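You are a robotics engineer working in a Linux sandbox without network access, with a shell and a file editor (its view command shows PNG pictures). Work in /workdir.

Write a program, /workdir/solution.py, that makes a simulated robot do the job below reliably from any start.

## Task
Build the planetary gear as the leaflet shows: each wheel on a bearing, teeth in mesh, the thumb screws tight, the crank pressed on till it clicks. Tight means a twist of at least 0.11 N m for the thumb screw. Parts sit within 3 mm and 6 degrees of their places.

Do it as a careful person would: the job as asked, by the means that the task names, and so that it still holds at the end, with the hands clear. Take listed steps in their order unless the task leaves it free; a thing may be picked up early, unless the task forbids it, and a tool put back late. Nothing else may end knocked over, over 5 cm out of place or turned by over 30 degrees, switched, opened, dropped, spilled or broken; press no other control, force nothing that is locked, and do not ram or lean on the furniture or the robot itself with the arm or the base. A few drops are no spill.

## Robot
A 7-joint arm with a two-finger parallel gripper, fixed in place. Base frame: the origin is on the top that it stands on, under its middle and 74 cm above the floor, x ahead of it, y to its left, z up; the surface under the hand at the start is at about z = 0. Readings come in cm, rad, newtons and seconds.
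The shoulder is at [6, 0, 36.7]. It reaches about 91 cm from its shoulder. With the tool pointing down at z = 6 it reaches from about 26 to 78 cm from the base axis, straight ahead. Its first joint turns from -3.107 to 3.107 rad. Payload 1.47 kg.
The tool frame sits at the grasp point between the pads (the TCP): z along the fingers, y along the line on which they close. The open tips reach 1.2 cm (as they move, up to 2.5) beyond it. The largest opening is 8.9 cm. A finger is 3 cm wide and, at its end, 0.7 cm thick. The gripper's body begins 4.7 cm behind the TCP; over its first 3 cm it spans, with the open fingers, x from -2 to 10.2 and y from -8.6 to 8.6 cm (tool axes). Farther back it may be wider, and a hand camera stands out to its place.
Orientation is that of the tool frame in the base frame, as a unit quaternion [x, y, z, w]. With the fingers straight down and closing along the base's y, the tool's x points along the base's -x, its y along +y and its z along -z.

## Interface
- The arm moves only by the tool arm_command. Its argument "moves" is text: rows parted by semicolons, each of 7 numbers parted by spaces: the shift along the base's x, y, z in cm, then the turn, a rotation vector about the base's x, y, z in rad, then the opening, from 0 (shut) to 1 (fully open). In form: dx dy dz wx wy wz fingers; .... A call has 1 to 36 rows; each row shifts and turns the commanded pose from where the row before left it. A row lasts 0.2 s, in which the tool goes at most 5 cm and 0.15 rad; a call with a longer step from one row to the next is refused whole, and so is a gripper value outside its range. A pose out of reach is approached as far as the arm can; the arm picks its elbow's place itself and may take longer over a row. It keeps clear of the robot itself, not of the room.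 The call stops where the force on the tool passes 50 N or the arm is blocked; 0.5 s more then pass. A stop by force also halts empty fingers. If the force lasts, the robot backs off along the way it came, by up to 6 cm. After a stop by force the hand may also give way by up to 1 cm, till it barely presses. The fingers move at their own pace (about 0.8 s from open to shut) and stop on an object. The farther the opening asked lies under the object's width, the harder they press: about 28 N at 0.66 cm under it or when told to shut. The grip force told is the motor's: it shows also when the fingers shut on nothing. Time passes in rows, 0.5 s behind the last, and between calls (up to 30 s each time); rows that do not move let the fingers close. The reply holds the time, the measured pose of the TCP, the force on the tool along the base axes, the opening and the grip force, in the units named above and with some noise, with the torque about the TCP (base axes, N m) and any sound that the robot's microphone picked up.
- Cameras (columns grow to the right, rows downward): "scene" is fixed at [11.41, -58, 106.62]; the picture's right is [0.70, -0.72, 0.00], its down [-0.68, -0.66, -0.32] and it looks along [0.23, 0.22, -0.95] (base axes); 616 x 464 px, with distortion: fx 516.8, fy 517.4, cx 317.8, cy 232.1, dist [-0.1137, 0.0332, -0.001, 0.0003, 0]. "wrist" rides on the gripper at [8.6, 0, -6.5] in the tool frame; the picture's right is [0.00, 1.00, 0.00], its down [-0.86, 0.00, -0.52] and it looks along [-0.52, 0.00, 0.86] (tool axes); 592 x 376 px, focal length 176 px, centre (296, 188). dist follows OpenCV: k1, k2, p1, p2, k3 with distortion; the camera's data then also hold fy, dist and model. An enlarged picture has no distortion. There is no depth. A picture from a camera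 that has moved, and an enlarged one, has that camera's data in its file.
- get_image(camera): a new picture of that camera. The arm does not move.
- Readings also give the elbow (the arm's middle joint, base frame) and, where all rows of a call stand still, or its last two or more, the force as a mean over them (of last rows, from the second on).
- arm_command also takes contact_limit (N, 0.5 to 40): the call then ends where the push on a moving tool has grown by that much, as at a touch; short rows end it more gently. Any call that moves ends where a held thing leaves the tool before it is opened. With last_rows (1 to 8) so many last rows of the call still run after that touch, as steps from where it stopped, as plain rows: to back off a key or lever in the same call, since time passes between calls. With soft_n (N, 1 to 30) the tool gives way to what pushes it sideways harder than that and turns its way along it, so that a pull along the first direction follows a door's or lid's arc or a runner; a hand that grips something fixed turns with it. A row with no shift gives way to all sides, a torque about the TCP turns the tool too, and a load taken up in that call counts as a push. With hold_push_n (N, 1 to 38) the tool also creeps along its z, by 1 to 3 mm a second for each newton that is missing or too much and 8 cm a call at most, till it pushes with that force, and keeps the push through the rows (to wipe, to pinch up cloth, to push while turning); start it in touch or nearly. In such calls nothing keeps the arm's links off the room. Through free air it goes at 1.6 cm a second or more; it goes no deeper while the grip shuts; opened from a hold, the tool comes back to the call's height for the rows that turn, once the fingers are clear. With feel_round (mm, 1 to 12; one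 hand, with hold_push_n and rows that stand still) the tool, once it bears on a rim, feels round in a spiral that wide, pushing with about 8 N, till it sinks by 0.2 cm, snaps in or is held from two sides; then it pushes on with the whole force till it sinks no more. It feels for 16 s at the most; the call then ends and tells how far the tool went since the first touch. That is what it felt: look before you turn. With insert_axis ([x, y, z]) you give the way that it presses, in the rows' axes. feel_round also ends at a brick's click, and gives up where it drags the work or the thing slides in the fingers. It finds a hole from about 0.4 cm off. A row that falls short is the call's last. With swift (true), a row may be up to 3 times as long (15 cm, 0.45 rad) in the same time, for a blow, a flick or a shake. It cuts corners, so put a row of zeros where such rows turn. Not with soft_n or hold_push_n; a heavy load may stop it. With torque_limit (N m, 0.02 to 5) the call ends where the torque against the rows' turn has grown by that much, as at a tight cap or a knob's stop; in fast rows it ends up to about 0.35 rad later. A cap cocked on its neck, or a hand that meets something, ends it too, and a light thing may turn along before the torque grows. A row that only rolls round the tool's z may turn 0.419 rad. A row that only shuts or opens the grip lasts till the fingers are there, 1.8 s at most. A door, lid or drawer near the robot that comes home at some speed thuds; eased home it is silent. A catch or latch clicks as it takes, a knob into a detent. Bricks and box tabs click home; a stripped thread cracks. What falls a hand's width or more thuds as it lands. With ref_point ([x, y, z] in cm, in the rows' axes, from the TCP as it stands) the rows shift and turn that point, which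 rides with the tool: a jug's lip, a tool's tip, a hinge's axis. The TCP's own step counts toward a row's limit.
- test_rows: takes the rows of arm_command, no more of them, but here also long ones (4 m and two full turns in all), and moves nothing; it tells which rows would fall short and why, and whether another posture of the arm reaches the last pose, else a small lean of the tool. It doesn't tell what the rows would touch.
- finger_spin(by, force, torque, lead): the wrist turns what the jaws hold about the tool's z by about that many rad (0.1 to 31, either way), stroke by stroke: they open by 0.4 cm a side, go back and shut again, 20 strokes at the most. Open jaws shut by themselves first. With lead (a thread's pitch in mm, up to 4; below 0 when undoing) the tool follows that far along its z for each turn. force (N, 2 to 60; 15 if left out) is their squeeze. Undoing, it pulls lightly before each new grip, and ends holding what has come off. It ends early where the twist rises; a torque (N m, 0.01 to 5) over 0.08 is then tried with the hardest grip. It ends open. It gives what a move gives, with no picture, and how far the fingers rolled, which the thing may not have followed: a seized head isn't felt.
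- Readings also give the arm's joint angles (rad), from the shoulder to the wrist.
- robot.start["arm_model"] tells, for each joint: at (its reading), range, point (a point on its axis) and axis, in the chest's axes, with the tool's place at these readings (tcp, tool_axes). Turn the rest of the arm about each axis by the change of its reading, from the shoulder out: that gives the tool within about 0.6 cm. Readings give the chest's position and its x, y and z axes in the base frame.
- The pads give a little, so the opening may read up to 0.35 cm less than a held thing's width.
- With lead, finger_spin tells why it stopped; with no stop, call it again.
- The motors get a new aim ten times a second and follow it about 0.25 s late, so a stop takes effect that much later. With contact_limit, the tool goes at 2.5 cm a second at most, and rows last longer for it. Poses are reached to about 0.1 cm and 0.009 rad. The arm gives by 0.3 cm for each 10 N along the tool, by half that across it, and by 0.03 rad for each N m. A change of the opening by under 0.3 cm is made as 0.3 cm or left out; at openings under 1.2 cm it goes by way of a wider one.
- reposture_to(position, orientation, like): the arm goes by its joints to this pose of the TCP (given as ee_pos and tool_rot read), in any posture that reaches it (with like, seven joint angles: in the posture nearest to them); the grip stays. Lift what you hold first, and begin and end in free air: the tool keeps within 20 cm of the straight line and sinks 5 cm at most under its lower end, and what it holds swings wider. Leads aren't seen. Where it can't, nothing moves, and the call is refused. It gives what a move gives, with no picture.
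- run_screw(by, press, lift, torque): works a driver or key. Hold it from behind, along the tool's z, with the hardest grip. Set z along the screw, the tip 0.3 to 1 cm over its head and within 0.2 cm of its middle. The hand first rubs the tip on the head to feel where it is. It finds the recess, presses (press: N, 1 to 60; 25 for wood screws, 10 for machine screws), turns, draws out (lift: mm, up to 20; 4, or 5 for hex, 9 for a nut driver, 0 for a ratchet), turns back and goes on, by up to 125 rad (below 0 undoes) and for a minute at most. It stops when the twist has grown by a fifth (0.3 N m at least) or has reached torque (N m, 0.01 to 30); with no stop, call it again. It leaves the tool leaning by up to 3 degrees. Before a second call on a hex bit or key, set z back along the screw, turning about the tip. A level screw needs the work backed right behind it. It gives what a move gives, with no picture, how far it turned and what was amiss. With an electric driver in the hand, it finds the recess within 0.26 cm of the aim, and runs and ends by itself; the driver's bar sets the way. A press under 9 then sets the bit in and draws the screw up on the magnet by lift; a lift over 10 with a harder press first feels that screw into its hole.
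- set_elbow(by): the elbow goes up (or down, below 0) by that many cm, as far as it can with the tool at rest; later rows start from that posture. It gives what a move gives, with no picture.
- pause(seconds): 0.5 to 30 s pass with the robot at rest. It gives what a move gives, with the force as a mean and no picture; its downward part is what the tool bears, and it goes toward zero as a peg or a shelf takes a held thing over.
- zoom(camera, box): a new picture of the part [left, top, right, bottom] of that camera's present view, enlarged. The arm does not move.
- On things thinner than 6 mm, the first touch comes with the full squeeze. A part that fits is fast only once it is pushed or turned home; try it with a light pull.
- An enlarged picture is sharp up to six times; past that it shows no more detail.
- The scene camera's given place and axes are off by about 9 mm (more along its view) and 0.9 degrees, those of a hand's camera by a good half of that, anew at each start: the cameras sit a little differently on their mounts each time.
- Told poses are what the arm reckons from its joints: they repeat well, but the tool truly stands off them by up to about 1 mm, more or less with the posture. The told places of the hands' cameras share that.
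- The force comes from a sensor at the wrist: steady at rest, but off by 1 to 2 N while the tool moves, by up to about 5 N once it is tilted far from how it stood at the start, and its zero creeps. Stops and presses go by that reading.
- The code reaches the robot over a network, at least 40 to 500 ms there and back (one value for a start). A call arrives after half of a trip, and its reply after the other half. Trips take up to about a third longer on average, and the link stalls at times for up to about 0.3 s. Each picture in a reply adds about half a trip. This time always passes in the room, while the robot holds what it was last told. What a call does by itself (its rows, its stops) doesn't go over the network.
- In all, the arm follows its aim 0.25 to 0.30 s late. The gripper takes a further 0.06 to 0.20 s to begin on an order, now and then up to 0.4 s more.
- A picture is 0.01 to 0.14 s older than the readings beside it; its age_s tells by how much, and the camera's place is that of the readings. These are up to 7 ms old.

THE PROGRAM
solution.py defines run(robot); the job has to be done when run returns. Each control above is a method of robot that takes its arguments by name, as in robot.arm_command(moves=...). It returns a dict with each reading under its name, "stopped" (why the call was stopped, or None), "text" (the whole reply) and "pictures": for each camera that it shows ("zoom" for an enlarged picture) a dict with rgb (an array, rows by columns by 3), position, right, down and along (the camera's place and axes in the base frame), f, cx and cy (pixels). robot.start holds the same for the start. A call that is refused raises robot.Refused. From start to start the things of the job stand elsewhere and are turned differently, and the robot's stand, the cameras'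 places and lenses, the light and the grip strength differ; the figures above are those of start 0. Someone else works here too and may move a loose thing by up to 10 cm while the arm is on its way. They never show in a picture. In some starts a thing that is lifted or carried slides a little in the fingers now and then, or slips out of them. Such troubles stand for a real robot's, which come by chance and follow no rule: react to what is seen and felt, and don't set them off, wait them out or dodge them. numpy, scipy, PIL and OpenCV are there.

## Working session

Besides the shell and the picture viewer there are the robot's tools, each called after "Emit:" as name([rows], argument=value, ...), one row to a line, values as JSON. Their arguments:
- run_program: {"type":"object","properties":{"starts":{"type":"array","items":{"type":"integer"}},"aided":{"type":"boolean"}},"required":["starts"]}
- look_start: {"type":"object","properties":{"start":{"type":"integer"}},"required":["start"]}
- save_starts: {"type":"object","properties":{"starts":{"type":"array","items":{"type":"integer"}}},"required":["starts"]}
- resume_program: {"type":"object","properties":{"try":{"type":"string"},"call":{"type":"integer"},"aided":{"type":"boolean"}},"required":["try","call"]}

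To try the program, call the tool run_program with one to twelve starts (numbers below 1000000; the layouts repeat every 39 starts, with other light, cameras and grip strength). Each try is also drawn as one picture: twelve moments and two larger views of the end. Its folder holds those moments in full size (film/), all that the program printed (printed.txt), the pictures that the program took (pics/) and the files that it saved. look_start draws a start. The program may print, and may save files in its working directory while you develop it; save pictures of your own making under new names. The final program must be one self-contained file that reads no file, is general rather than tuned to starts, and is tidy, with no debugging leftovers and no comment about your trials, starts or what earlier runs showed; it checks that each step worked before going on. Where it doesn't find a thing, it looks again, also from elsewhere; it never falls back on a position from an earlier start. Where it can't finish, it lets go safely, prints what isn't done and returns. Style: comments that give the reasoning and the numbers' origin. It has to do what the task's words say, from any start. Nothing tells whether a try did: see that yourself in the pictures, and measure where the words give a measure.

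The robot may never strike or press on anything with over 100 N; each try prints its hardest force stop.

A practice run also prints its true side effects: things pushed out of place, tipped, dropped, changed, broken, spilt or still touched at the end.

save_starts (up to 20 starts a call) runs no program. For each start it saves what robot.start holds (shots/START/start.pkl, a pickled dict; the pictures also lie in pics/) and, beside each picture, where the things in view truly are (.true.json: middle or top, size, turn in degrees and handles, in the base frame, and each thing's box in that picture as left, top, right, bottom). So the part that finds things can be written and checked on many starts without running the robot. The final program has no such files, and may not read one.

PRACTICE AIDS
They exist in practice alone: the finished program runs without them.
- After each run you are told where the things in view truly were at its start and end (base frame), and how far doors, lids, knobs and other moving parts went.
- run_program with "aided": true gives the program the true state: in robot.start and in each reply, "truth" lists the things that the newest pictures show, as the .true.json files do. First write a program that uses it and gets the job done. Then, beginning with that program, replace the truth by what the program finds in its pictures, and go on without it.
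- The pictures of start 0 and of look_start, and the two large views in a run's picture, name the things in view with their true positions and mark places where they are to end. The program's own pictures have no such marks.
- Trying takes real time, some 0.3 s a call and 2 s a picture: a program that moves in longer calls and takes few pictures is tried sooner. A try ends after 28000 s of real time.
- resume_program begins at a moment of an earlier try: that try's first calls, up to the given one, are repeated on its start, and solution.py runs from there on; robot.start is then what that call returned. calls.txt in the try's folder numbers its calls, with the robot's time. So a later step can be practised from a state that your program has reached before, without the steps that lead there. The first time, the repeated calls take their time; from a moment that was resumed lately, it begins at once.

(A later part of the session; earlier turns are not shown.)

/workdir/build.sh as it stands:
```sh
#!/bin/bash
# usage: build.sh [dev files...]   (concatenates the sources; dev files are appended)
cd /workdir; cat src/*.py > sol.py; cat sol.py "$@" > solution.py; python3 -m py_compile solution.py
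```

```bash
cd /workdir && cat src/72_fetch.py src/75_fit.py src/80_build.py src/90_run.py
```

```text
# ---------------------------------------------------------------- fetching a part the right way up

class Fetcher(Handler):
    """Finds a part and ends up holding it ready to fit, turning it over on the way if need be."""

    def find(self, kind, passed_over=()):
        """A measured part of that kind. If none is known, the table is searched again tile by tile,
        at last from the sides too, which shows what the gear hides."""
        here = apply(inv(self.kit), self.arm.position if self.scene is None else self.scene)
        nearest = sorted(TILES, key=lambda tile: norm(np.reshape(tile, (2, 2)).mean(1) - here[:2]))
        looks = [(tile, np.zeros(3)) for tile in nearest + OUTER_TILES]
        looks += [(tile, self.kit[:3, :3] @ aside) for aside in ((7, 4, -4), (-7, -4, -4)) for tile in nearest]
        while True:
            least = 0.3 if len(looks) > 2 * len(TILES) else 0.02
            known = [t for t in self.things if t.kind == kind and t.merit > least and t not in passed_over]
            if known:
                thing = max(known, key=lambda t: (t.measured, t.merit))
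                likely = thing.merit > 0.5
                if self.examine(thing):
                    return thing
                if likely:   # it may have been moved, by 10 cm at most
                    self.survey_round(thing.middle, 10)
            elif looks and not passed_over:
                tile, aside = looks.pop(0)
                self.survey([tile], aside)
            else:
                return None

    def neighbours(self, thing, reach):
        points = thing.points[::4]
        gaps = [(min(map(other.distance, points[cv2.convexHull(points[:, :2].astype(np.float32), returnPoints=False).ravel()])), other)
                for other in self.things if other is not thing]
        return [other for gap, other in sorted(gaps, key=first) if gap < reach]

    def measure_neighbours(self, thing, reach):
        for other in self.neighbours(thing, reach):
            if other in self.things and not other.measured and other.merit > 0.3:
                self.examine(other)

    def spots_for(self, kind, up, near, heights):
        """Places on the mat that are clear all round for a part with its direction `up` upwards,
        the roomiest in easy reach first."""
        points = Thing(kind, resting(kind, up, np.zeros(3), 0)).points
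        spots, spare = heights.free_spots(norm(points[:, :2], axis=1).max() + 0.6)
        reach = norm((spots - self.arm.kin.shoulder)[:, :2], axis=1)
        costs = 0.03 * norm(spots - near, axis=1) - np.minimum(spare, 4) + 0.3 * np.maximum(abs(reach - 47) - 11, 0)
        # What rolls off the mat's edge there would fall from the table.
        costs += 0.5 * np.maximum(MAT[2] + 7 - apply(inv(self.kit), spots)[:, 1], 0)
        chosen = []
        for spot in spots[np.argsort(costs)]:
            if len(chosen) < 14 and all(norm(spot - other) > 6 for other in chosen):
                chosen.append(spot)
        return chosen

    def ways_to_move(self, thing, heights):
        """Functions that give the goals for a grasp: standing the part up, else laying it where it
        can be stood up from. The hand leans by some 60 degrees for that, and needs a bare lane."""
        kind = thing.kind
        ends = (Z, -Z) if kind in ("spacer", "bearing") else (Z,)
        plumb = [grasp for grasp in standing_grasps(kind, 1) if grasp.fitting][:24:2]
        handy = (spot for spot in self.spots_for(kind, Z, thing.middle, heights) if any(
            self.strain(resting(kind, Z, spot, 0) @ g.pose, (g.width + 1.2,), heights) < 1 for g in plumb))
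        stands = [resting(kind, up, spot, a) for spot in itertools.islice(handy, 6) for up in ends for a in angles(12)]

        @functools.lru_cache(maxsize=None)
        def layings(*up):
            poses = [resting(kind, np.array(up), spot, a)
                     for spot in self.spots_for(kind, np.array(up), thing.middle, heights) for a in angles(12)]
            steep = (g for g in (grasps_of(Thing(kind, poses[0])) if poses else [])
                     if g.fitting or self.best_goal(inv(g.pose), g.width, stands, heights, np.inf)[1] is not None)
            steep = list(itertools.islice(steep, 6))
            good = (T for T in poses if any(self.strain(T @ g.pose, (g.width + 1.2,), heights) < 2 for g in steep))
            return list(itertools.islice(good, 16))

        def standing(grasp):
            return stands

        def lying(grasp):
            across = unit(np.cross(Z, grasp.pose[:3, 1]))
            return layings(*across) + layings(*-across) if abs(grasp.up[2]) > 0.7 else layings(*grasp.up)

        if kind == "screw":
            return [lying]
        return [standing, lying] if kind in ON_ITS_SIDE and thing.pose[2, 2] < 0.7 else [standing]

    def move_part(self, thing):
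        """Sets a part down elsewhere, better placed for taking. Tells whether there was a way."""
        heights = self.heights(thing)
        for goals_for in self.ways_to_move(thing, heights):
            pick = self.plan(thing, grasps_of(thing), goals_for, heights)
            note("plan", thing.kind, goals_for.__name__, pick)
            if pick:
                self.pick(thing, pick)
                self.set_down(self.carry(goals_for(pick.grasp), 3.0))
                return True
        return False

    def fetch(self, kind, goals):
        """Ends holding a part of that kind so that it can be put at one of the goals."""
        passed_over = []
        for _ in range(10):
            thing = self.find(kind, passed_over)
            if thing is None and not passed_over:
                raise Hopeless(f"no {kind} is to be found")
            if thing is None:   # each of them is hemmed in
                in_the_way = [other for other in self.neighbours(passed_over[0], 9) if other.measured and other.merit]
                if not any(self.move_part(other) for other in in_the_way[:4]):
                    raise Trouble(f"the fingers cannot get at the {kind}")
                passed_over = []
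                continue
            for reach in (3.0, 9.0):
                self.measure_neighbours(thing, reach)
                fitting = [grasp for grasp in grasps_of(thing) if grasp.fitting]
                pick = self.plan(thing, fitting, lambda grasp: goals, self.heights(thing))
                note("plan", kind, "direct", pick)
                if pick:
                    return self.pick(thing, pick)
                if self.move_part(thing):
                    break
            else:
                passed_over.append(thing)
        raise Trouble(f"the {kind} could not be stood up")


# ---------------------------------------------------------------- putting parts in their places

class Fitter(Fetcher):
    """Brings a held part down onto its seat, and presses it home if it is a tight fit."""

    def base_cues(self, view):
        """The edges of the plate and of the parts that sit close on it, as far as nothing hides them."""
        cover, cues = self.arm.fingers_in(view), []
        if self.held:
            cover = cover | silhouette(view, self.arm.pose @ self.held.pose, self.held.solid)

        def curves_of(part, pieces):
            def curves(view, T):
                points, normals, signs = outline(view, T @ part.pose, pieces, -1, part.solid, 6)
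                return apply(part.pose, points), normals, signs
            return curves

        for kind in ("crank", "sun", "screw", "base", "carrier"):   # from the top down
            for part in (part for part in self.built if part.kind == kind):
                pieces = SHAFT if kind == "sun" else part.solid
                if kind == "base":
                    cues.append(unhidden((view, view.light, pin_curves, 0.03), cover))
                    continue
                if kind in ("sun", "carrier"):
                    cues.append(unhidden((view, colourfulness(view.rgb, kind), curves_of(part, pieces), 0.1), cover))
                cover = cover | silhouette(view, self.base @ part.pose, pieces)
        for part in self.built[1:]:
            cover = cover | silhouette(view, self.base @ part.pose, part.solid)
        return cues + [unhidden((view, view.light, track_curves, 0.03), cover)]

    def locate(self):
        """Measures the base anew from where the hand is: it can creep on the mat, and the arm's
        own error differs by a millimetre from posture to posture."""
        view = self.arm.look(apply(self.base, np.vstack([polar(6.8, angles(12), TRACK_TOP), PINS + PIN_TOP * Z, [SUN_TOP * Z]])))
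        cues = self.base_cues(view)

        def fit(start):
            return fit_edges(cues, lambda x: level(self.base, x), start, np.array([0.2, 0.2, 0.1, 0.01]), (8, 5, 3, 2, 2))

        x, share = fit(np.zeros(4))
        if share < 0.55:   # it may have been shoved
            other, better = fit(search_level(cues, self.base, 3.0))
            x, share = (other, better) if better > share + 0.2 else (x, share)
        note("locate", x, share, view, cues)
        if share > 0.4:
            self.base = level(self.base, x)

    def loading_step(self, down):
        """Under load the arm springs mostly about its shoulder, so outwards as well as up, and
        would drag the base along. This step of the aim adds load and no side force."""
        lever = self.arm.position - self.arm.kin.shoulder
        return down * np.r_[0.8 * lever[2] * lever[:2] / (lever[:2] @ lever[:2]), -1]

    def stir(self, radius, axis, twist_by, load=0.2):
        """Bears lightly on the part and takes it once round a small circle, turning it to and fro
        about its axis, so that its chamfers catch; then lets the load and the side force off."""
        arm = self.arm
        arm.rest()
        zero, start, step = arm.force, arm.pose, self.loading_step(load)
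        poses = [shift(step)] + [shift(step + polar(radius, a)) @ about(axis, twist_by * np.sin(a) * Z) for a in angles(8)]
        arm.follow([P @ start for P in poses + [shift(step)] * 3])
        force = arm.force - zero
        note("stir", radius, arm.position - start[:3, 3], force)
        arm.rows([np.r_[np.clip(0.025 * force * [1, 1, 0], -0.2, 0.2) - self.loading_step(0.04 * force[2]), 0, 0, 0]])

    def push(self, seat, limit, stride=0.35, to_click=False):
        """From a light touch, pushes straight down in short steps till the TCP bottoms at the
        height `seat`, or it clicks, or the force reaches the limit; then eases off.
        Returns the height left."""
        arm = self.arm
        arm.rest()
        zero, spring, loading, clicks = arm.force, np.zeros(3), 1.0, arm.clicks
        for _ in range(40):
            force, before = arm.force - zero, arm.position
            if force[2] > limit or before[2] < seat - 0.35:
                break
            down = np.clip((limit + 1 - force[2]) * 0.04, 0.08, stride)   # the arm yields 0.4 mm/N
            if loading < 0.2 and before[2] > seat + 0.9:
                down = 0.7
            step = self.loading_step(loading * down) - (1 - loading) * down * Z
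            step[:2] += np.clip(0.02 * force[:2], -0.15, 0.15)
            stopped = arm.rows([np.r_[step, 0, 0, 0], np.zeros(6), np.zeros(6)])
            spring = np.zeros(3) if stopped else spring + step - (arm.position - before)
            loading = np.clip(1 - 1.5 * (before - arm.position)[2] / down, 0, 1)
            note("step", arm.position[2] - seat, arm.force - zero, arm.position[:2], arm.opening)
            bottomed = loading > 0.6 and arm.force[2] - zero[2] > force[2] + 10 * down and arm.position[2] < seat + 0.15
            if (arm.clicks > clicks if to_click else bottomed) or (stopped and LET_SLIP not in stopped):
                break
        left = arm.position[2] - seat
        arm.rows([np.r_[-spring / 3, 0, 0, 0]] * 3)
        return left

    def press(self, part, spot, opening, start, limit=44):
        """Presses a part home with the finger tips on a spot of it, which stands at most `start`
        above its place. Returns how far above its place the spot ended."""
        arm, heights = self.arm, self.heights()
        heights.clear(apply(self.base @ part.pose, spot), 0.7)   # a pin may rise between the tips

        def tool(roll):
            tips = apply(self.base @ part.pose, spot)
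            return shift(tips + tip_reach(opening) * Z) @ turn((heading(arm.kin.shoulder - tips) + roll) * Z) @ turn(PI * X)

        # The tips hold best against side forces that run across their closing axis.
        roll = min(PI + angles(24), key=lambda a: self.strain(shift(0, 0, 0.2) @ tool(a), (opening,), heights) + 2 * abs(np.sin(a)))
        hover = shift(0, 0, start + 2.0) @ tool(roll)
        arm.lift(max(0.5, hover[2, 3] - arm.position[2]))
        arm.grip(opening)
        if norm(hover[:3, 3] - arm.position) < 2 and abs(arm.joints - arm.kin.inverse(hover)).max() < 1.7 and part.kind != "crank":
            arm.move(hover)
        else:
            self.travel(hover)
        self.locate()
        T = tool(roll)
        arm.settle(shift(0, 0, start + 0.4) @ T)
        arm.probe(shift(0, 0, -0.4) @ T, 3)
        left = self.push(T[2, 3], limit, to_click=part.kind == "crank")
        arm.lift(start + 2.0 - left, 1.0)
        note("pressed", left)
        return left

    def work_in(self, seat, step):
        """Lowers the held part onto its seat, stirring it where it catches, till it is down or a
        tight fit has taken hold of it. Returns the height left."""
        arm = self.arm
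        T = self.base @ seat @ inv(self.held.pose)
        arm.settle(shift(0, 0, step.entry + 0.3) @ T)
        radius = 0.18
        for _ in range(7):
            before = arm.position[2] - T[2, 3]
            arm.probe(shift(0, 0, -before - 0.4) @ arm.pose, 3)
            left = arm.position[2] - T[2, 3]
            note("lowered", left, (arm.position - T[:3, 3])[:2])
            if left < 0.2 or radius > 0.4 or not self.holding():
                break
            self.stir(radius, apply(self.base, seat[:3, 3]), step.twist * radius / 0.18, 0.3 if step.bites else 0.2)
            if arm.position[2] - T[2, 3] < step.bites:
                break
            radius += 0.08 * (arm.position[2] - T[2, 3] > before - 0.6)
        return self.push(T[2, 3], 9, 0.25)

    def tap_in(self, mouth):
        """Tries the held screw's tip on spots ever farther round the mouth of its hole, till it
        goes in. Dragging it over the carrier would swing it in the pads."""
        arm = self.arm
        T = mouth @ inv(self.held.pose)
        along, across = unit(np.cross(T[:3, 1], Z)), T[:3, 1]
        grid = [np.array([i + j / 2, 0.87 * j]) * 0.1 for i in range(-7, 8) for j in range(-3, 4)]
        arm.settle(shift(0, 0, 0.45) @ T)
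        arm.rest()
        free = arm.force
        # The pictures of the screw and of the hole are least sure along the camera's view.
        for a, b in sorted(grid, key=lambda spot: np.hypot(spot[0], 1.6 * spot[1]))[:45]:
            over = shift(a * along + b * across + 0.45 * Z) @ T
            arm.follow([shift(0, 0, over[2, 3] - arm.position[2]) @ arm.pose, over, over,
                        shift(0, 0, -0.45 - LEAD_IN - 0.4) @ over], 0.3, contact_limit=2.5)
            depth = T[2, 3] - arm.position[2]
            if not self.holding() or depth > LEAD_IN + 0.32:
                break
            # Once the thread has caught, a lift of 3 mm pulls on it with some 6 N.
            arm.rows([np.r_[0.15 * Z, 0, 0, 0]] * 2 + [np.zeros(6)] * 3)
            note("tap", np.array([a, b]), arm.position - T[:3, 3], depth, arm.force - free)
            if arm.force[2] < free[2] - 2.5 or depth > LEAD_IN - 0.15:
                return arm.rows([np.r_[-0.3 * Z, 0, 0, 0]])
        raise Trouble("the screw's tip did not find the thread")

    def find_head(self, screw):
        """Measures the head of a screw on its pin by the rim of its top; returns its pose, or None."""
        arm, T = self.arm, self.base @ screw.pose
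        view = arm.look(apply(T, cylinder(1.5, 1.3, 3.2)))
        cues = [unhidden((view, view.light, head_curves, 0.03), arm.fingers_in(view))]
        starts = [shift(0, 0, z) @ T for z in np.arange(-0.6, 0.61, 0.1)]
        pose, share = max((refine(cues, S, shift(S[:3, 3]), (0.1, 0.1, 0.1, 1e-4, 1e-4, 1e-4), (4, 3, 2, 1.5))
                           for S in starts), key=second)
        note("head", share, pose, T, view)
        return pose if share > 0.6 and norm((pose - T)[:2, 3]) < 0.4 else None


# ---------------------------------------------------------------- the leaflet's steps

# place: of the part's underside, in the plate's frame; turns: how many headings are alike;
# entry: the height above that place at which the part can first touch; hover: from where the
# pins are in sight past it; bites: the height under which a tight fit holds it (0 for a loose
# one); twist: how far to turn it to and fro where it catches; tips: where the finger tips bear
# on it to press it home, and their opening.
Step = collections.namedtuple("Step", "kind place turns entry hover bites twist tips", defaults=(0, 0, None))
SPACER_SEAT = COLLAR_TOP + 0.7
CARRIER_SEAT = SPACER_SEAT + 2.2
SUN_SHOULDER, SUN_TOP = COLLAR_TOP + 5.35, COLLAR_TOP + 6.6
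STEPS = (
    [Step("bearing", at + COLLAR_TOP * Z, 24, top - COLLAR_TOP, 6.1, top - COLLAR_TOP - 0.17, 0, (0.7, 1.2))
     for at, top in zip([np.zeros(3), *PINS], [CENTRE_PIN_TOP] + 3 * [PIN_TOP])]
    + [Step("planet", pin + COLLAR_TOP * Z, 12, 3.6, 6.8, 0.65, 0, (1.4, 1.2)) for pin in PINS]
    + [Step("sun", COLLAR_TOP * Z, 12, 3.1, 6.8, 0.65, 0.07, (6.6, 0.15)),
       Step("ring", TRACK_TOP * Z, 36, 3.7, 7.5, 0, 0.025)]
    + [Step("spacer", pin + SPACER_SEAT * Z, 24, 2.9, 6.5) for pin in PINS]
    + [Step("carrier", CARRIER_SEAT * Z, 3, 3.7, 6.0, 0, 0.03)]
    + [Step("screw", pin + (PIN_TOP - LEAD_IN) * Z, 24, LEAD_IN, 6.5) for pin in PINS]
    + [Step("crank", SUN_SHOULDER * Z, 1, 1.25, 4.0, 1.1, 0, (1.27, 1.2))])
TIGHT = 0.16    # N m: 0.11 is asked for, and the wrist's sensor may err by 0.02


class Builder(Fitter):
    left = 0.0    # how far the part last placed still stands above its seat

    def planets_heading(self):
        """The mean heading of the planets' teeth, from their pattern of colour round each pin."""
        view = self.picture_of(apply(self.base, polar(6.5, angles(12), 4.0)), 20)
        if view is None:
            raise Trouble("the planets cannot be seen")
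        colour, around = colourfulness(view.rgb, "planet"), angles(360)
        teeth = [(sample(colour, view.project(apply(self.base, pin + polar(1.9, around, COLLAR_TOP + 0.9)))[None])[0]
                  * np.exp(12j * around)).mean() for pin in PINS]
        note("teeth", np.degrees(np.angle(teeth) / 12), np.abs(teeth), view)
        return np.angle(sum(teeth)) / 12

    def seats(self, step):
        """The poses in which the part is right. Of 12 : 12 : 36 teeth, a gap has to face a tooth."""
        yaw = PIN_ANGLES[0] if step.kind == "carrier" else 0
        if step.kind in ("sun", "ring"):
            planets = self.planets_heading()
            yaw = PI / 12 - planets if step.kind == "sun" else (planets - PI / 12) / 3
        return [shift(step.place) @ turn((yaw + a) * Z) for a in angles(step.turns)]

    def place(self, step):
        """Fetches the part and leaves it on its seat, or as far down as a tight fit lets it go."""
        seats = self.seats(step)
        self.fetch(step.kind, [self.base @ seat for seat in seats])
        seat = inv(self.base) @ self.carry([self.base @ seat for seat in seats], step.hover)
        self.locate()
        self.arm.clicks = 0
        if step.kind == "screw":
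            self.tap_in(self.base @ shift(0, 0, step.entry) @ seat)
        else:
            self.left = self.work_in(seat, step)
            note("worked", step.kind, self.left)
            if not self.holding() or not -0.3 < self.left < max(step.bites + 0.1, 0.3):
                raise Trouble(f"the {step.kind} stopped {self.left:.1f} cm above its place")
        self.let_go()
        self.built.append(Thing(step.kind, seat))

    def reject(self, part, reason):
        """Counts a placed part as loose again, so that it will be looked for and taken anew."""
        self.built.remove(part)
        self.things.append(Thing(part.kind, self.base @ part.pose))
        raise Trouble(f"the {part.kind} {reason}")

    def press_home(self, part, step):
        for _ in range(3):
            self.left = self.press(part, step.tips[0] * Z, step.tips[1], max(self.left, 0) + 0.3)
            if self.arm.clicks if part.kind == "crank" else self.left < 0.15:
                break
        if abs(self.left) > 0.3:
            self.reject(part, f"was {self.left:.1f} cm off its height when pressed")
        if part.kind == "crank" and not self.arm.clicks:
            raise Hopeless("the crank was pressed down, but no click was heard")

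    def confirm(self, part, step):
        """Looks whether a loose fit has stayed in its place. Brass does not show against the yellow
        planets, but a spacer that went down its pin's whole length cannot be elsewhere."""
        self.arm.lift(step.entry + 1.5)
        if part.kind != "spacer":
            thing = Thing(part.kind, self.base @ part.pose)
            pose, grade = self.part_fitter(thing)(thing.pose, shift(thing.middle), (0.2, 0.2, 0.3, 0.05, 0.05, 0.01))
            off = norm((pose - thing.pose)[:3, 3]) + slant(pose) * np.ptp(thing.points[:, 0]) / 2
            note("confirm", part.kind, grade, off)
            if grade < 0.3 or off > 0.6:
                self.reject(part, "has not stayed in its place")

    def tighten(self, screw):
        """Takes a started screw from above and turns it till it is both down and tight."""
        arm, lowest = self.arm, PIN_TOP - LEAD_IN - THREAD
        heights, head = self.heights(screw), self.base @ screw.pose
        bearing = heading(arm.kin.shoulder - head[:3, 3])

        def tool(roll):   # with the finger tips 7 mm down the head's 10
            return shift(apply(head, (0, 0, SCREW_TOP - 0.7 + tip_reach(1.9)))) @ turn((bearing + roll) * Z) @ DOWN

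        # The fingers start clear of the sun's shaft, with the last joint wound back for a stroke.
        roll = min(np.arange(-0.4, 2.8, 0.1), key=lambda a: self.strain(tool(a), (2.7,), heights) + 0.2 * abs(a - 1.3))
        arm.lift(max(0.5, self.base[2, 3] + 15 - arm.position[2]))
        arm.grip(2.7)
        self.travel(shift(0, 0, 4.0) @ tool(roll))
        self.locate()
        head = self.find_head(screw)
        if head is None:
            self.reject(screw, "does not stand on its pin")
        arm.settle(shift(0, 0, 1.1) @ tool(roll))
        if arm.probe(tool(roll), 4):
            raise Trouble("the fingers met something beside the screw")
        for _ in range(8):
            stopped = arm.spin(by=31, torque=TIGHT, lead=PITCH)
            head = self.find_head(screw)
            note("spun", stopped, arm.reply.get("fingers rolled"), arm.reply.get("strokes"))
            if head is None or "hold nothing" in stopped:
                raise Trouble("the screw has got away from the fingers")
            screw.pose = shift(0, 0, (head - self.base @ screw.pose)[2, 3]) @ screw.pose
            if "torque asked" in stopped and screw.pose[2, 3] < lowest + 0.2:
                return arm.lift(4.0)
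        raise Trouble("the screw does not come tight")

    def finish(self, part, step):
        if step.kind == "screw":
            self.tighten(part)
        elif step.tips:
            self.press_home(part, step)
        else:
            self.confirm(part, step)
        note("built", part)

    def recover(self):
        """Leaves the hand empty and clear after a trouble, and looks at what has become of things."""
        arm = self.arm
        if self.held and not self.holding():
            self.held, self.scene = None, arm.position
        if self.held:
            arm.lift(3.0)
            kind, heights = self.held.kind, self.heights()
            ups = [self.grasp.up] + [Z] * (kind != "screw")
            goals = [resting(kind, up, spot, a) for up in ups
                     for spot in self.spots_for(kind, up, arm.position, heights) for a in angles(12)]
            goal = self.best_goal(self.held.pose, self.grasp.width, goals, heights, 1.0)[1]
            if goal is None:
                raise Trouble(f"there is nowhere to put the {kind} down")
            self.travel(shift(0, 0, 3) @ goal @ inv(self.held.pose))
            self.set_down(goal)
            return
        arm.lift(max(0.5, 15 - arm.position[2]))
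        if self.scene is not None:
            self.survey_round(self.scene, 11)

    def do(self, step):
        """Does a step, setting things straight and trying again after each trouble."""
        count = len(self.built)
        for attempt in range(8):
            try:
                if attempt:
                    self.recover()
                if len(self.built) == count:
                    self.place(step)
                return self.finish(self.built[-1], step)
            except Hopeless:
                raise
            except (Trouble, self.robot.Refused) as trouble:
                print(f"{step.kind}: {trouble}")
                note("TROUBLE", trouble)
        raise Trouble(f"the {step.kind} could not be fitted")

    def withdraw(self):
        """Ends with an empty hand, well above the table."""
        for attempt in (self.recover, self.let_go):
            try:
                if self.held:
                    attempt()
            except (Trouble, self.robot.Refused) as trouble:
                print(trouble)
        self.arm.follow([shift(0, 0, max(3, 25 - self.arm.position[2])) @ self.arm.pose])


def run(robot):
    builder, to_do = Builder(robot), list(STEPS)
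    try:
        builder.find_kit()
        builder.survey(TILES)
        while to_do:
            builder.do(to_do[0])
            to_do.pop(0)
        print("The planetary gear is built.")
    except (Trouble, robot.Refused) as trouble:
        print(f"Stopped because {trouble}. Not fitted: {', '.join(step.kind for step in to_do)}.")
    builder.withdraw()
```

```bash
cd /workdir && cat src/50_map.py dev/fake.py dev/hooks.py dev/a1.py dev/lg.sh dev/cp.py; cat /tmp/t.py; nproc; free -g
```

```text
# ---------------------------------------------------------------- what stands in the way

POST = cylinder(5, 0, 90, (-10, 15))
COLUMN = cylinder(7.5, 0, 45, (6, 0))
LEAFLET_SLOPE, LEAFLET_TOP = 1.25, 25.0        # they lean back by about 45 degrees


class Heights:
    """The top of whatever stands on each square millimetre of the table.

    The hand comes from above, so a pose that is clear of this map can be reached and left
    straight up."""

    BOX, CELL = (-85, 60, -50, 60), 0.1
    AROUND = np.vstack([polar(1, angles(8)), np.zeros((1, 3))])

    def __init__(self, kit, leaflet_foot):
        """leaflet_foot(x) is the y in the kit frame at which the leaflets meet the table."""
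        self.kit, self.to_kit = kit, inv(kit)
        x, y = (np.arange(a, b, self.CELL) for a, b in (self.BOX[:2], self.BOX[2:]))
        ramp = (y[:, None] - leaflet_foot(x)[None, :]) * LEAFLET_SLOPE
        self.grid = np.clip(ramp, 0, LEAFLET_TOP).astype(np.float32)
        self.add(np.eye(4), [box_points(*STAND, 50), POST, COLUMN])
        self.add(kit, [block(MAT, 0, MAT_TOP), block(RACK, 0, 1.15)]
                 + [cylinder(RACK_BOSS, 0, RACK_TOP, at) for at in RACK_SOCKETS]
                 + [cylinder(0.35, 0, 2.1, at) for at in BEARING_PEGS + SPACER_PEGS])

    def cells(self, points):
        return (apply(self.to_kit, points)[..., :2] - self.BOX[::2]) / self.CELL

    def add(self, T, pieces):
        for piece in pieces:
            points = apply(T, piece)
            hull = cv2.convexHull(np.round(self.cells(points)).astype(np.int32))
            x0, y0 = np.maximum(hull.min((0, 1)), 0)
            x1, y1 = hull.max((0, 1)) + 1
            window = self.grid[y0:max(y1, 0), x0:max(x1, 0)]
            if window.size:
                layer = np.zeros_like(window)
                cv2.fillConvexPoly(layer, hull - (x0, y0), float((points[:, 2] - self.kit[2, 3]).max()))
                np.maximum(window, layer, out=window)

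    def clear(self, point, radius):
        cv2.circle(self.grid, tuple(int(round(v)) for v in self.cells(point)), int(radius / self.CELL), 0, -1)

    def copy(self):
        other = object.__new__(Heights)
        other.__dict__.update(self.__dict__, grid=self.grid.copy())
        return other

    def gap(self, points, margin):
        """How far the points are above everything within `margin` sideways of them."""
        cells = np.round(self.cells(points[:, None] + margin * self.AROUND)).astype(int)
        x, y = (np.clip(cells[..., i], 0, self.grid.shape[1 - i] - 1) for i in (0, 1))
        return (points[:, 2] - self.kit[2, 3] - self.grid[y, x].max(1)).min()

    def room(self, T, openings):
        """The widest of a few sideways margins that the fingers have at T; 0 if they have none."""
        fingers, body = (apply(T, np.vstack(p)) for p in zip(*(hand_points(round(o, 1)) for o in openings)))
        for margin in (1.0, 0.5, 0.25, 0.12):
            if self.gap(fingers, margin) > -0.02 and self.gap(body, 0.6 + margin) > 0.6 + margin:
                return margin
        return 0.0

    def lets_pass(self, T, points):
        return self.gap(apply(T, points), 1.2) > 1.2

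    def free_spots(self, radius):
        """Places on the mat with nothing but bare mat within the radius, and how much more."""
        bare = cv2.distanceTransform((abs(self.grid - MAT_TOP) < 0.01).astype(np.uint8), cv2.DIST_L2, 5) * self.CELL
        spots = apply(self.kit, plane_grid(MAT, MAT_TOP, 2.0).reshape(-1, 3))
        x, y = np.round(self.cells(spots)).astype(int).T
        return spots[bare[y, x] > radius], bare[y, x][bare[y, x] > radius] - radius


"""Dry run: kinematic fake robot, perfect perception, collision check against the true heights."""
import sys; sys.path.insert(0,'/workdir/dev')
from off import *
import sol, traceback
FITS=pickle.load(open('/workdir/dev/fits.pkl','rb'))
class Fake:
    class Refused(Exception): pass
    def __init__(s,n):
        s.start=Dummy(n).start; s.kin=Kinematics(s.start); s.T=told_pose(s.start); s.q=np.array(s.start['joint angles']); s.o=8.87; s.t=0; s.calls=0
        s.floor=-99; s.width=0; s.aim=None; s.hit=set(); s.ctx=''; s.pics=0; s.check=None
    def reply(s,stopped=None,F=0,text=''):
        s.calls+=1; s.t+=0.8
        q=s.kin.inverse(s.T)
        if q is not None: s.q=q
        return {'t':s.t,'ee_pos':s.T[:3,3].tolist(),'tool_rot':Rotation.from_matrix(s.T[:3,:3]).as_quat().tolist(),'contact_force':[0,0,F],'wrist_torque':[0,0,0],'opening':s.o,'joint angles':s.q.tolist(),'stopped':stopped,'text':text}
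    def arm_command(s,moves,contact_limit=None,**k):
        rows=np.array([[float(v) for v in r.split()] for r in moves.split(';')]); assert len(rows)<=36 and np.isfinite(rows).all()
        pen=getattr(s,'pen',0)
        for r in rows:
            assert norm(r[:3])<=5 and (norm(r[3:6])<=0.15 or (not r[:3].any() and norm(r[3:6])<=.419)),r
            s.t+=max(0.2,norm(r[:3])/2.5) if contact_limit else 0.2
            o=max(r[6]*8.88,s.width); s.t+=abs(o-s.o)*0.1; s.o=o
            s.T=shift(r[:3]-pen*Z)@about(s.T[:3,3],r[3:6])@s.T
            pen=max(0,s.floor-s.T[2,3]); s.T[2,3]+=pen
            if s.check: s.check()
            if pen and contact_limit: s.pen=0; return s.reply('touch')
        s.pen=pen
        return dict(s.reply(F=pen/0.04),heard='snap' if pen>.5 and 'crank' in s.ctx else '')
    def finger_spin(s,**k): s.t+=160; s.o=2.7; s.width=0; s.spun=1; return s.reply(stopped='torque asked')
    def reposture_to(s,position,orientation,like):
        s.T=told_pose(dict(ee_pos=position,tool_rot=orientation)); s.t+=3; return s.reply()
    def zoom(s,camera,box):
        p=dict(s.start['pictures']['wrist']); C=s.T@CAMERA; k=592/(box[2]-box[0]); s.t+=.5; s.pics+=1
        p.update(right=C[:3,0],down=C[:3,1],along=C[:3,2],position=C[:3,3],f=p['f']*k,cx=(p['cx']-box[0])*k,cy=(p['cy']-box[1])*k); p.pop('fy',0)
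        return {'pictures':{'zoom':p}}
def dry(n,steps=None,verbose=False):
    D=data(n); kit=D['kit']; R=Fake(n)
    truth=[Thing(k,T) for k,v in FITS.items() for s,T,_ in v if s==n and k!='bearing']
    truth+=[Thing('bearing',kit@shift(*at,1.4)) for at in BEARING_PEGS]
    for t in D['truth']:
        if t['name']=='planet gear' and min(norm((np.array(t['centre'])-x.middle)[:2]) for x in truth if x.kind=='planet')>1:
            truth.append(Thing('planet',shift(np.array(t['centre'])-.7*Z)@turn(rad(t['yaw'])*Z)))
    sol.measure=lambda kind,views,near,kit:(lambda t:(t.pose.copy(),.9) if t and norm((t.middle-near)[:2])<3 else (None,0))(min([t for t in truth if t.kind==kind],key=lambda t:norm(t.middle-near),default=None))
    def note(what,*a):
        if what=='plan': (verbose or not a[2] or a[1]!='direct') and print('   plan',a[0],a[1],a[2] and (round(a[2].grasp.cost,2),round(a[2].opening,1),round(float(a[2].grasp.pose[:3,0]@a[2].grasp.up),2)))
        elif what in('TROUBLE',) or (what=='goal' and a[0]>1): print('  ',what,*a)
    sol.note=note; sol.refine=lambda cues,T,*a:(T,.9)
    class B(Builder):
        def survey(s,tiles,aside=np.zeros(3)):
            def add(*a): pass
            s.maps.add=add; Builder.survey(s,tiles,aside)
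        def part_fitter(s,thing,margin=.4):
            f=Builder.part_fitter(s,thing,margin)
            return lambda start,pivot,spread:(start,.9)
        def heights(s,without=None): return Builder.heights(s,without)
        def locate(s): b=s.base; sol.search_level=lambda *a:np.zeros(4); Builder.locate(s); s.base=b
        def planets_heading(s): Builder.planets_heading(s); return 0.
        def pick(s,thing,pick):
            t=min(truth,key=lambda t:norm(t.middle-thing.middle)); R.skip=t; s.hmap=None; assert norm(t.middle-thing.middle)<.5
            g=s.arm.grip
            def grip(w):
                if w==0: R.width=pick.grasp.width
                g(w)
            s.arm.grip=grip
            try: Builder.pick(s,thing,pick)
            finally: s.arm.grip=g
            truth.remove(t)
        def let_go(s):
            t=Builder.let_go(s); R.width=0; R.floor=-99
            if norm((t.middle-s.base[:3,3])[:2])>7: truth.append(Thing(t.kind,t.pose@about((0,0,1.105),PI*X) if t.kind=='spacer' and t.pose[2,2]<-.7 else t.pose)); R.skip=truth[-1]
            s.hmap=None; return t
        def move_part(s,thing):
            if verbose: at=inv(kit)@thing.pose; print('   move',thing.kind,at[:3,3],'axis',at[:3,2],'reach',round(norm((thing.middle-s.arm.kin.shoulder)[:2])),'rel heading',round(wrap(heading(thing.pose[:3,2])-heading(s.arm.kin.shoulder-thing.middle)),2))
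            return Builder.move_part(s,thing)
        def recover(s): raise Hopeless('stop')
        def set_down(s,goal): R.floor=(goal@inv(s.held.pose))[2,3]; Builder.set_down(s,goal)
        def work_in(s,seat,step): R.floor=(s.base@seat@inv(s.held.pose))[2,3]+max(step.bites-.15,0); return Builder.work_in(s,seat,step)
        def tap_in(s,mouth): R.spun=0; R.floor=(mouth@inv(s.held.pose))[2,3]-LEAD_IN; print('   tap lean',round(np.degrees(np.arccos(-R.T[2,2]))),'outward',round(np.degrees(wrap(heading(-R.T[:3,2])-heading((mouth-s.base)[:3,3])))),R.q); return Builder.tap_in(s,mouth)
        def find_head(s,screw): return s.base@shift(*screw.pose[:2,3],PIN_TOP-LEAD_IN-THREAD*R.spun)
        def press(s,part,spot,opening,start,limit=44):
            R.floor=apply(s.base@part.pose,spot)[2]+tip_reach(opening); r=Builder.press(s,part,spot,opening,start,limit); R.floor=-99; return r
    w=B(R); w.set_kit(kit); w.maps=Survey(kit); w.hmap=None; R.skip=None
    for b,d in D['survey']: w.maps.add(b,vload(d),kit,[])
    def check():
        if w.hmap is None:
            w.hmap=w.fixed.copy()
            for t in truth:
                if t is not R.skip: w.hmap.add(t.pose,t.solid)
            for t in w.built[:-1 if 'screw' in R.ctx and w.built[-1].kind=='screw' and len(w.built)>int(R.ctx[5:])+1 else None]: w.hmap.add(w.base@t.pose,t.solid)
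        g=w.hmap.gap(apply(R.T,np.vstack(hand_points(round(R.o,1)))),0.0)
        if g<-0.08 and R.ctx not in R.hit: R.hit.add(R.ctx); print('   COLLISION',R.ctx,round(g,2),apply(inv(kit),R.T[:3,3]),R.o,[f.name for f in traceback.extract_stack() if 'sol.py' in f.filename][-6:])
    R.check=check
    w.survey(TILES); times=[round(R.t)]
    for i,step in enumerate(STEPS):
        if steps and step.kind not in steps: w.built.append(Thing(step.kind,shift(step.place)@turn(PIN_ANGLES[0]*Z*(step.kind=='carrier')))); continue
        R.ctx=f'{step.kind}{i}'; t0=R.t; c0=time.time(); w.hmap=None
        try: w.do(step)
        except Trouble as e: print('   FAILED',R.ctx,e); break
        times.append((step.kind[:2],round(R.t-t0),round(time.time()-c0)))
    w.withdraw(); print(n,'t',round(R.t),'calls',R.calls,'pics',R.pics,' '.join(str(t).replace(' ','').replace("'",'') for t in times),flush=True)
if __name__=='__main__':
    for n in [int(a) for a in sys.argv[1].split(',')]: dry(n,sys.argv[2].split(',') if len(sys.argv)>2 else None,len(sys.argv)>3)
# ---- development only
import pickle, time, sys, os, traceback
from PIL import Image
np.set_printoptions(suppress=True,precision=2,linewidth=200)
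USUAL={'stopped','text','t','ee_pos','tool_rot','contact_force','mean force','wrist_torque','opening','gripper_force','joint angles','elbow',"joints allow a turn about the tool's z of",'chest position','chest axes','pictures','truth'}
CAP=[1e9]
class Timeout(Exception): pass
class Spy:
    def __init__(s,robot): s._r=robot; s.start=robot.start; s.Refused=robot.Refused; s.n=0; s.truth=robot.start.get('truth'); s.log=open('log.txt','w'); s.t=0
    def __getattr__(s,k):
        f=getattr(s._r,k)
        def g(**a):
            if s.t>CAP[0]: CAP[0]=1e9; raise Timeout()
            s.n+=1; r=f(**a)
            if r.get('truth'): s.truth=r['truth']
            if 'ee_pos' in r:
                s.t=r['t']; m=a.get('moves',''); extra={i:j for i,j in r.items() if i not in USUAL and not i.startswith('stopped')}
                tail=r['text'].split(']]')[-1].strip().replace('\n',' | ').replace('the force on the tool changed by as much as was asked','touch').split('; the commanded')[0]
                s.log.write(f"{s.n} {k[:7]} {m.count(';')+1} {dict((i,j) for i,j in a.items() if i not in('moves','like','position','orientation')) or ''} t{r['t']} {r['ee_pos']} F{r['contact_force']} T{r['wrist_torque']} o{r['opening']} g{r['gripper_force']} q{np.round(r['joint angles'],1).tolist()} {tail} {extra or ''}\n".replace(', ',' '))
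            else: s.log.write(f"{s.n} {k}\n")
            s.log.flush(); return r
        return g
SPY=None; W=None; LAST=[None]
def six(T): return np.r_[T[:3,3],rotvec(T)]
def say(*a):
    SPY.log.write('# '+' '.join(str(np.round(x,2)) if isinstance(x,(float,np.ndarray)) else str(x) for x in a)+'\n'); SPY.log.flush()
def draw(name,view,pts):
    im=cv2.resize(view.picture['rgb'],None,fx=2,fy=2,interpolation=cv2.INTER_CUBIC)
    for u in np.clip(view.project(pts),-9,5e3)*2-.5: cv2.circle(im,(int(round(u[0])),int(round(u[1]))),1,(255,0,255),-1)
    Image.fromarray(im).save(name+'.jpg',quality=88)
def curve(kind,view,pose): return apply(pose,(seal_curves(view,pose) if kind=='bearing' else outline(view,pose,SHAPES[kind],0,spacing=8))[0])
def note(what,*a):
    if SPY is None: return
    n=SPY.n
    if what=='examine':
        say(what,n,a[0],float(a[1]),'merit',float(a[3].merit),(inv(W.kit)@(a[3].pose if a[2] is None else a[2]))[:3,3],*(() if a[2] is None else ('tilt',np.degrees(slant(a[2])))))
        if all(a[4]): dump(f'ex{n}',dict(kind=a[0],thing=tdump(a[3]),views=[vdump(v) for v in a[4]],pose=a[2],kit=W.kit))
        if a[2] is not None: draw(f'ex{n}',a[4][0],curve(a[0],a[4][0],a[2]))
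    elif what=='fit':
        kind,g,pose,old,pivot,view=a; say('fit',n,kind,float(g),six(inv(pivot)@pose@inv(old)@pivot))
        dump(f'fit{n}',dict(kind=kind,pose=pose,old=old,pivot=pivot,view=vdump(view),tool=W.arm.pose,opening=W.arm.opening,kit=W.kit)); draw(f'fit{n}',view,curve(kind,view,pose))
    elif what=='locate':
        say(what,n,a[0][:3],round(a[0][3],3),float(a[1])); view=a[2]; T=level(W.base,a[0])
        dump(f'loc{n}',dict(view=vdump(view),kit=W.base,x=a[0],tool=W.arm.pose,opening=W.arm.opening,held=tdump(W.held),built=[tdump(t) for t in W.built[1:]]))
        draw(f'loc{n}',view,apply(T,np.vstack([c[2](view,T)[0] for c in a[3]])))
    elif what=='head':
        say(what,n,float(a[0]),(inv(W.base)@a[1])[:3,3]-(inv(W.base)@a[2])[:3,3]*[1,1,0]); dump(f'head{n}',dict(view=vdump(a[3]),pose=a[1],old=a[2],tool=W.arm.pose,opening=W.arm.opening)); draw(f'head{n}',a[3],apply(a[1],head_curves(a[3],a[1])[0]))
    elif what=='teeth': say(what,n,a[0],a[1]); dump(f'teeth{n}',dict(view=vdump(a[2]),base=W.base)); Image.fromarray(a[2].picture['rgb']).save(f'teeth{n}.png')
    elif what=='picked': say(what,a[0],a[1],six(a[2]@inv(a[3])))
    elif what=='plan': say(what,a[0],a[1],a[2] and ('cost',round(float(a[2].grasp.cost),2),'open',round(a[2].opening,2),'z.up',round(float(a[2].grasp.pose[:3,2]@a[2].grasp.up),2),'cam',round(float(a[2].grasp.pose[:3,0]@a[2].grasp.up),2)))
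    elif what=='survey': say(what,len(a[0]),[(t.kind[:3],*np.round(apply(inv(W.kit),t.middle)[:2]).astype(int).tolist(),round(float(t.merit),1)) for t in a[1] if t.merit>.25])
    elif what=='built': say('BUILT',a[0].kind,'t',SPY.t,'base',(inv(W.kit)@W.base)[:3,3],round(heading((inv(W.kit)@W.base)[:3,0]),3))
    else: say(what,*a)
def dump(name,obj): pickle.dump(obj,open(name+'.pkl','wb'))
def vdump(v): return dict(picture=v.picture,mount=np.r_[(inv(v.told)@v.camera)[:3,3],rotvec(inv(v.told)@v.camera)],gains=v.gains)
def tdump(t): return None if t is None else dict(t.__dict__)
def tload(d):
    if d is None: return None
    t=object.__new__(Thing); t.__dict__.update(d); return t
def save(w,name):
    a=w.arm; say('CHECKPOINT',name,'call',SPY.n)
    dump('cp_'+name,dict(n=SPY.n,start={k:v for k,v in SPY.start.items()},arm=dict(reply=a.reply,asked=a.asked,bias=a.bias,mount=a.mount,gains=a.gains),kit=w.kit,base=w.base,things=[tdump(t) for t in w.things],built=[tdump(t) for t in w.built],held=tdump(w.held),
       grasp=w.grasp and tuple(w.grasp),rest=dict(scene=w.scene,refuted=w.refuted)))
def begin(robot,cls,path=None):
    global SPY,W
    SPY=Spy(robot)
    if path is None:
        W=cls(SPY); return W
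    d=pickle.load(open(path,'rb')); SPY.start=d['start']; SPY.n=d['n']; W=w=cls(SPY); w.arm.__dict__.update(d['arm']); w.set_kit(d['kit'])
    w.things=[tload(t) for t in d['things']]; w.built=[tload(t) for t in d['built']] or w.built; w.base=d.get('base',w.kit); w.held=tload(d['held']); w.__dict__.update(d['rest']); w.maps=Survey(w.kit)
    w.grasp=d.get('grasp') and Grasp(*d['grasp'])
    w.arm.rest(); return w
def shot(w,name,centre,r):
    v=w.arm.look(np.array(centre)+np.vstack([polar(r,angles(8)),[r*Z*.5,-r*Z*.5]])); Image.fromarray(v.picture['rgb']).save(name+'.png'); dump(name,vdump(v)); return v
def which():
    return int(os.getcwd().rsplit('start',1)[1]) if 'start' in os.getcwd() else -1
class Dev(Builder):
    def planets_heading(s):
        return Builder.planets_heading(s) if any(p.kind=='planet' for p in s.built) else 0.
    def screw_in(s,seat,step):
        arm=s.arm; T=s.base@seat@inv(s.held.pose); n=SPY.n
        try: s.tap_in(T,step.entry,0.15)
        except Trouble as e:
            say('NOHOLE',e)
            if not s.holding(): raise
            arm.lift(.4); arm.settle(shift(0,0,step.entry+.3)@T)
        arm.probe(shift(0,0,-1.0)@arm.pose,3,.3); say('tip at',apply(inv(s.base),(arm.pose@s.held.pose)[:3,3])-seat[:3,3]*[1,1,0])
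        c=apply(s.base,seat[:3,3])+2*Z; shot(s,f'sc{n}_0',c,2); z0=arm.position[2]
        s.held=None; s.built.append(Thing('screw',seat))
        for i in range(8):
            t0=SPY.t; text=arm.spin(by=[1.0,5.3,12.6][i] if i<3 else 31,torque=.15,lead=.8)
            say('SPIN',i,round(SPY.t-t0),round(arm.position[2]-z0,2),repr(text[:160]),'...',repr(text.split(']]')[-1]),arm.reply['stopped'])
            shot(s,f'sc{n}_{i+1}',c,2)
            if i>2 and SPY.t-t0<20: break
        o=arm.opening; arm.grip(0); arm.rest()
        for i in range(5):
            if arm.rows([np.r_[0,0,0,0,0,-.02]]*2+[np.zeros(6)]*2) or abs(arm.reply['wrist_torque'][2])>.14: break
        arm.grip(o); arm.lift(4.0); s.locate()
def run(robot):
    w=begin(robot,Dev); n=which(); print('start',n); CAP[0]=600
    idx={42:[0,7,16],45:[0,7,16]}.get(n,[13,14,15])
    try:
        w.find_kit(); w.calibrate(); w.survey(TILES)
        for i in idx:
            save(w,str(i)); w.do(STEPS[i]); shot(w,f'after{i}',apply(w.base,(0,0,5)),7); print(i,STEPS[i].kind,round(SPY.t),w.arm.clicks,end='; ')
    except Exception as e:
        print('END',repr(e),traceback.format_exc()[-500:] if not isinstance(e,(Trouble,Timeout)) else '')
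    CAP[0]=1e9; w.arm.follow([shift(0,0,12)@w.arm.pose])
#!/bin/bash
# lg.sh run_start from to  : notes between two call numbers;  add "all" for the calls too
awk -v a=$2 -v b=$3 -v all=$4 '/^[0-9]/{n=$1; if(all&&n>=a&&n<=b)print; next} n>=a&&n<=b&&!/EXTRA \{.stopped/' /workdir/runs/$1/log.txt | sed "s/{'stopped in row.*//; s/  */ /g; s/\[ /[/g; s/ \]/]/g; s/-0\. /0 /g; s/0\. /0 /g; s/arm_com //; s/'contact_limit': /lim/" | cut -c1-${W:-150}
import sys; sys.path.insert(0,'/workdir/dev')
from off import *
def tload(d):
    if d is None: return None
    t=object.__new__(Thing); t.__dict__.update(d); return t
def load(path,cls=Builder):
    d=pickle.load(open(path,'rb'))
    class R: start=d['start']
    w=cls(R); w.arm.__dict__.update(d['arm']); w.set_kit(d['kit']); w.things=[tload(t) for t in d['things']]; w.built=[tload(t) for t in d['built']]; w.base=d['base']; w.held=tload(d['held'])
    return w
import sys; sys.path.insert(0,'/workdir/dev')
from fake import *
import collections
n=3; D=data(n); kit=D['kit']; R=Fake(n); w=Builder(R); w.set_kit(kit)
w.things=[Thing(k,T) for k,v in FITS.items() for s,T,_ in v if s==n and k=='crank']; print(inv(kit)@w.things[0].pose)
w.built+=[Thing(s.kind,shift(s.place)@turn(PIN_ANGLES[0]*Z*(s.kind=='carrier'))) for s in STEPS[:15]]
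H=w.heights()
G=[g for g in lying_grasps('screw',0.,True) if g.pose[2,2]<-.45 and g.pose[:3,1]@Z<.1]
for g in G:
    out=[]
    for seat in w.seats(STEPS[15]):
        T=w.base@seat@g.pose; r=H.room(T,(1.9,2.5)); q=w.posture(T,H)
        out.append('.' if not r else 'x' if q is None else {1.:'A',.5:'B',.25:'C',.12:'D'}[r])
    print(round(g.cost,2),g.fitting,round(np.degrees(np.arccos(-g.pose[2,2]))),g.pose[[0,2],3],''.join(out))
2
               total        used        free      shared  buff/cache   available
Mem:               3           0           3           0           0           3
Swap:              0           0           0
```

```bash
cd /workdir && ./build.sh && python3 /tmp/t.py; timeout 400 python3 dev/fake.py 3 screw v 2>&1 | head -50
```

```text
[[ -0.08   -0.028  -0.996  11.198]
 [ -0.996  -0.043   0.081 -13.572]
 [ -0.045   0.999  -0.025   2.147]
 [  0.      0.      0.      1.   ]]
1.08 False 60 [2.06  1.983] ........................
1.12 True 38 [1.865 3.022] CCD...............DDDCDC
1.12 True 45 [1.97 2.7 ] ....................DD..
1.26 True 30 [1.698 3.37 ] ABCCD...........DCBBBBBB
1.28 False 60 [2.06  2.333] ........................
1.32 True 38 [1.865 3.372] BBBBD...........DBBBBBBB
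1.32 True 45 [1.97 3.05] CCDD..............CCCCCC
1.35 False 45 [1.97 2.7 ] ....................DD..
1.39 True 60 [2.06  1.983] ........................
1.46 True 30 [1.698 3.72 ] AABBD.....D.....DBBAAAAA
1.47 False 38 [1.865 3.022] xCD...............DDDCDx
1.48 False 60 [2.06  1.633] ........................
1.52 True 38 [1.865 2.672] ........................
1.52 True 45 [1.97 2.35] ........................
1.55 False 45 [1.97 3.05] xCDD..............CCCCCx
1.59 True 60 [2.06  2.333] ........................
1.61 False 30 [1.698 3.37 ] xBCCD...........DCBBBBBx
1.66 True 30 [1.698 3.02 ] CCCD.............DCCCCCC
1.67 False 38 [1.865 3.372] xBBBD...........DBBBBBBx
1.75 False 45 [1.97 2.35] ........................
1.79 True 60 [2.06  1.633] ........................
1.81 False 30 [1.698 3.72 ] xABBD.....D.....DBBAAAAx
1.87 False 38 [1.865 2.672] ........................
1.92 False 60 [2.27  1.983] ........................
1.96 True 38 [2.075 3.022] CCCC.............CCCCCCC
1.96 True 45 [2.18 2.7 ] CCD...............DCDCDC
2.01 False 30 [1.698 3.02 ] xCCD.............DCCCCCx
2.1 True 30 [1.908 3.37 ] ABBCC...........CBBBAAAA
2.12 False 60 [2.27  2.333] ........................
2.16 True 38 [2.075 3.372] BBBBC...........CBBBBBBB
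2.16 True 45 [2.18 3.05] CCCC.............CCCCCCB
2.19 False 45 [2.18 2.7 ] xCD...............DCDCDx
2.23 True 60 [2.27  1.983] ........................
2.3 True 30 [1.908 3.72 ] AABBC.....D.....CBBAAAAA
2.31 False 38 [2.075 3.022] xCCC.............CCCCCCx
2.32 False 60 [2.27  1.633] ........................
2.36 True 38 [2.075 2.672] DDD................DDDDD
2.36 True 45 [2.18 2.35] ........................
2.39 False 45 [2.18 3.05] xCCC.............CCCCCCx
2.43 True 60 [2.27  2.333] ........................
2.45 False 30 [1.908 3.37 ] xBBCC...........CBBBAAAx
2.5 True 30 [1.908 3.02 ] BBBC.............CBBBBBB
2.51 False 38 [2.075 3.372] xBBBC...........CBBBBBBx
2.59 False 45 [2.18 2.35] ........................
2.63 True 60 [2.27  1.633] ........................
2.65 False 30 [1.908 3.72 ] xABBC.....D.....CBBAAAAx
2.71 False 38 [2.075 2.672] xDD................DDDDx
2.85 False 30 [1.908 3.02 ] xBBC.............CBBBBBx
   plan screw direct None
   move screw [9.581 8.322 1.74 ] axis [ 0.994 -0.108  0.   ] reach 53 rel heading 3.02
   plan screw lying (np.float64(0.56), 3.1, 0.0)
   plan screw direct None
   move screw [-14.26   -8.001   1.75 ] axis [1.    0.001 0.   ] reach 33 rel heading -2.67
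   plan screw lying (np.float64(0.56), 3.1, 0.0)
   plan screw direct None
   move screw [-14.26   -8.002   1.75 ] axis [1.    0.001 0.   ] reach 33 rel heading -2.67
   plan screw lying (np.float64(0.56), 3.1, 0.0)
   plan screw direct None
   move screw [-14.26   -8.002   1.75 ] axis [1.    0.001 0.   ] reach 33 rel heading -2.67
   plan screw lying (np.float64(0.56), 3.1, 0.0)
   plan screw direct None
   move screw [-14.26   -8.002   1.75 ] axis [1.    0.001 0.   ] reach 33 rel heading -2.67
   plan screw lying (np.float64(0.56), 3.1, 0.0)
   plan screw direct None
   move screw [-14.26   -8.002   1.75 ] axis [1.    0.001 0.   ] reach 33 rel heading -2.67
   plan screw lying (np.float64(0.56), 3.1, 0.0)
   plan screw direct None
   move screw [-14.26   -8.002   1.75 ] axis [1.    0.001 0.   ] reach 33 rel heading -2.67
   plan screw lying (np.float64(0.56), 3.1, 0.0)
   plan screw direct None
   move screw [-14.26   -8.002   1.75 ] axis [1.    0.001 0.   ] reach 33 rel heading -2.67
   plan screw lying (np.float64(0.56), 3.1, 0.0)
   plan screw direct None
   move screw [-14.26   -8.002   1.75 ] axis [1.    0.001 0.   ] reach 33 rel heading -2.67
   plan screw lying (np.float64(0.56), 3.1, 0.0)
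   plan screw direct None
   move screw [-14.26   -8.002   1.75 ] axis [1.    0.001 0.   ] reach 33 rel heading -2.67
   plan screw lying (np.float64(0.56), 3.1, 0.0)
screw: the screw could not be stood up
   TROUBLE the screw could not be stood up
   FAILED screw13 stop
3 t 330 calls 174 pics 50 30
```

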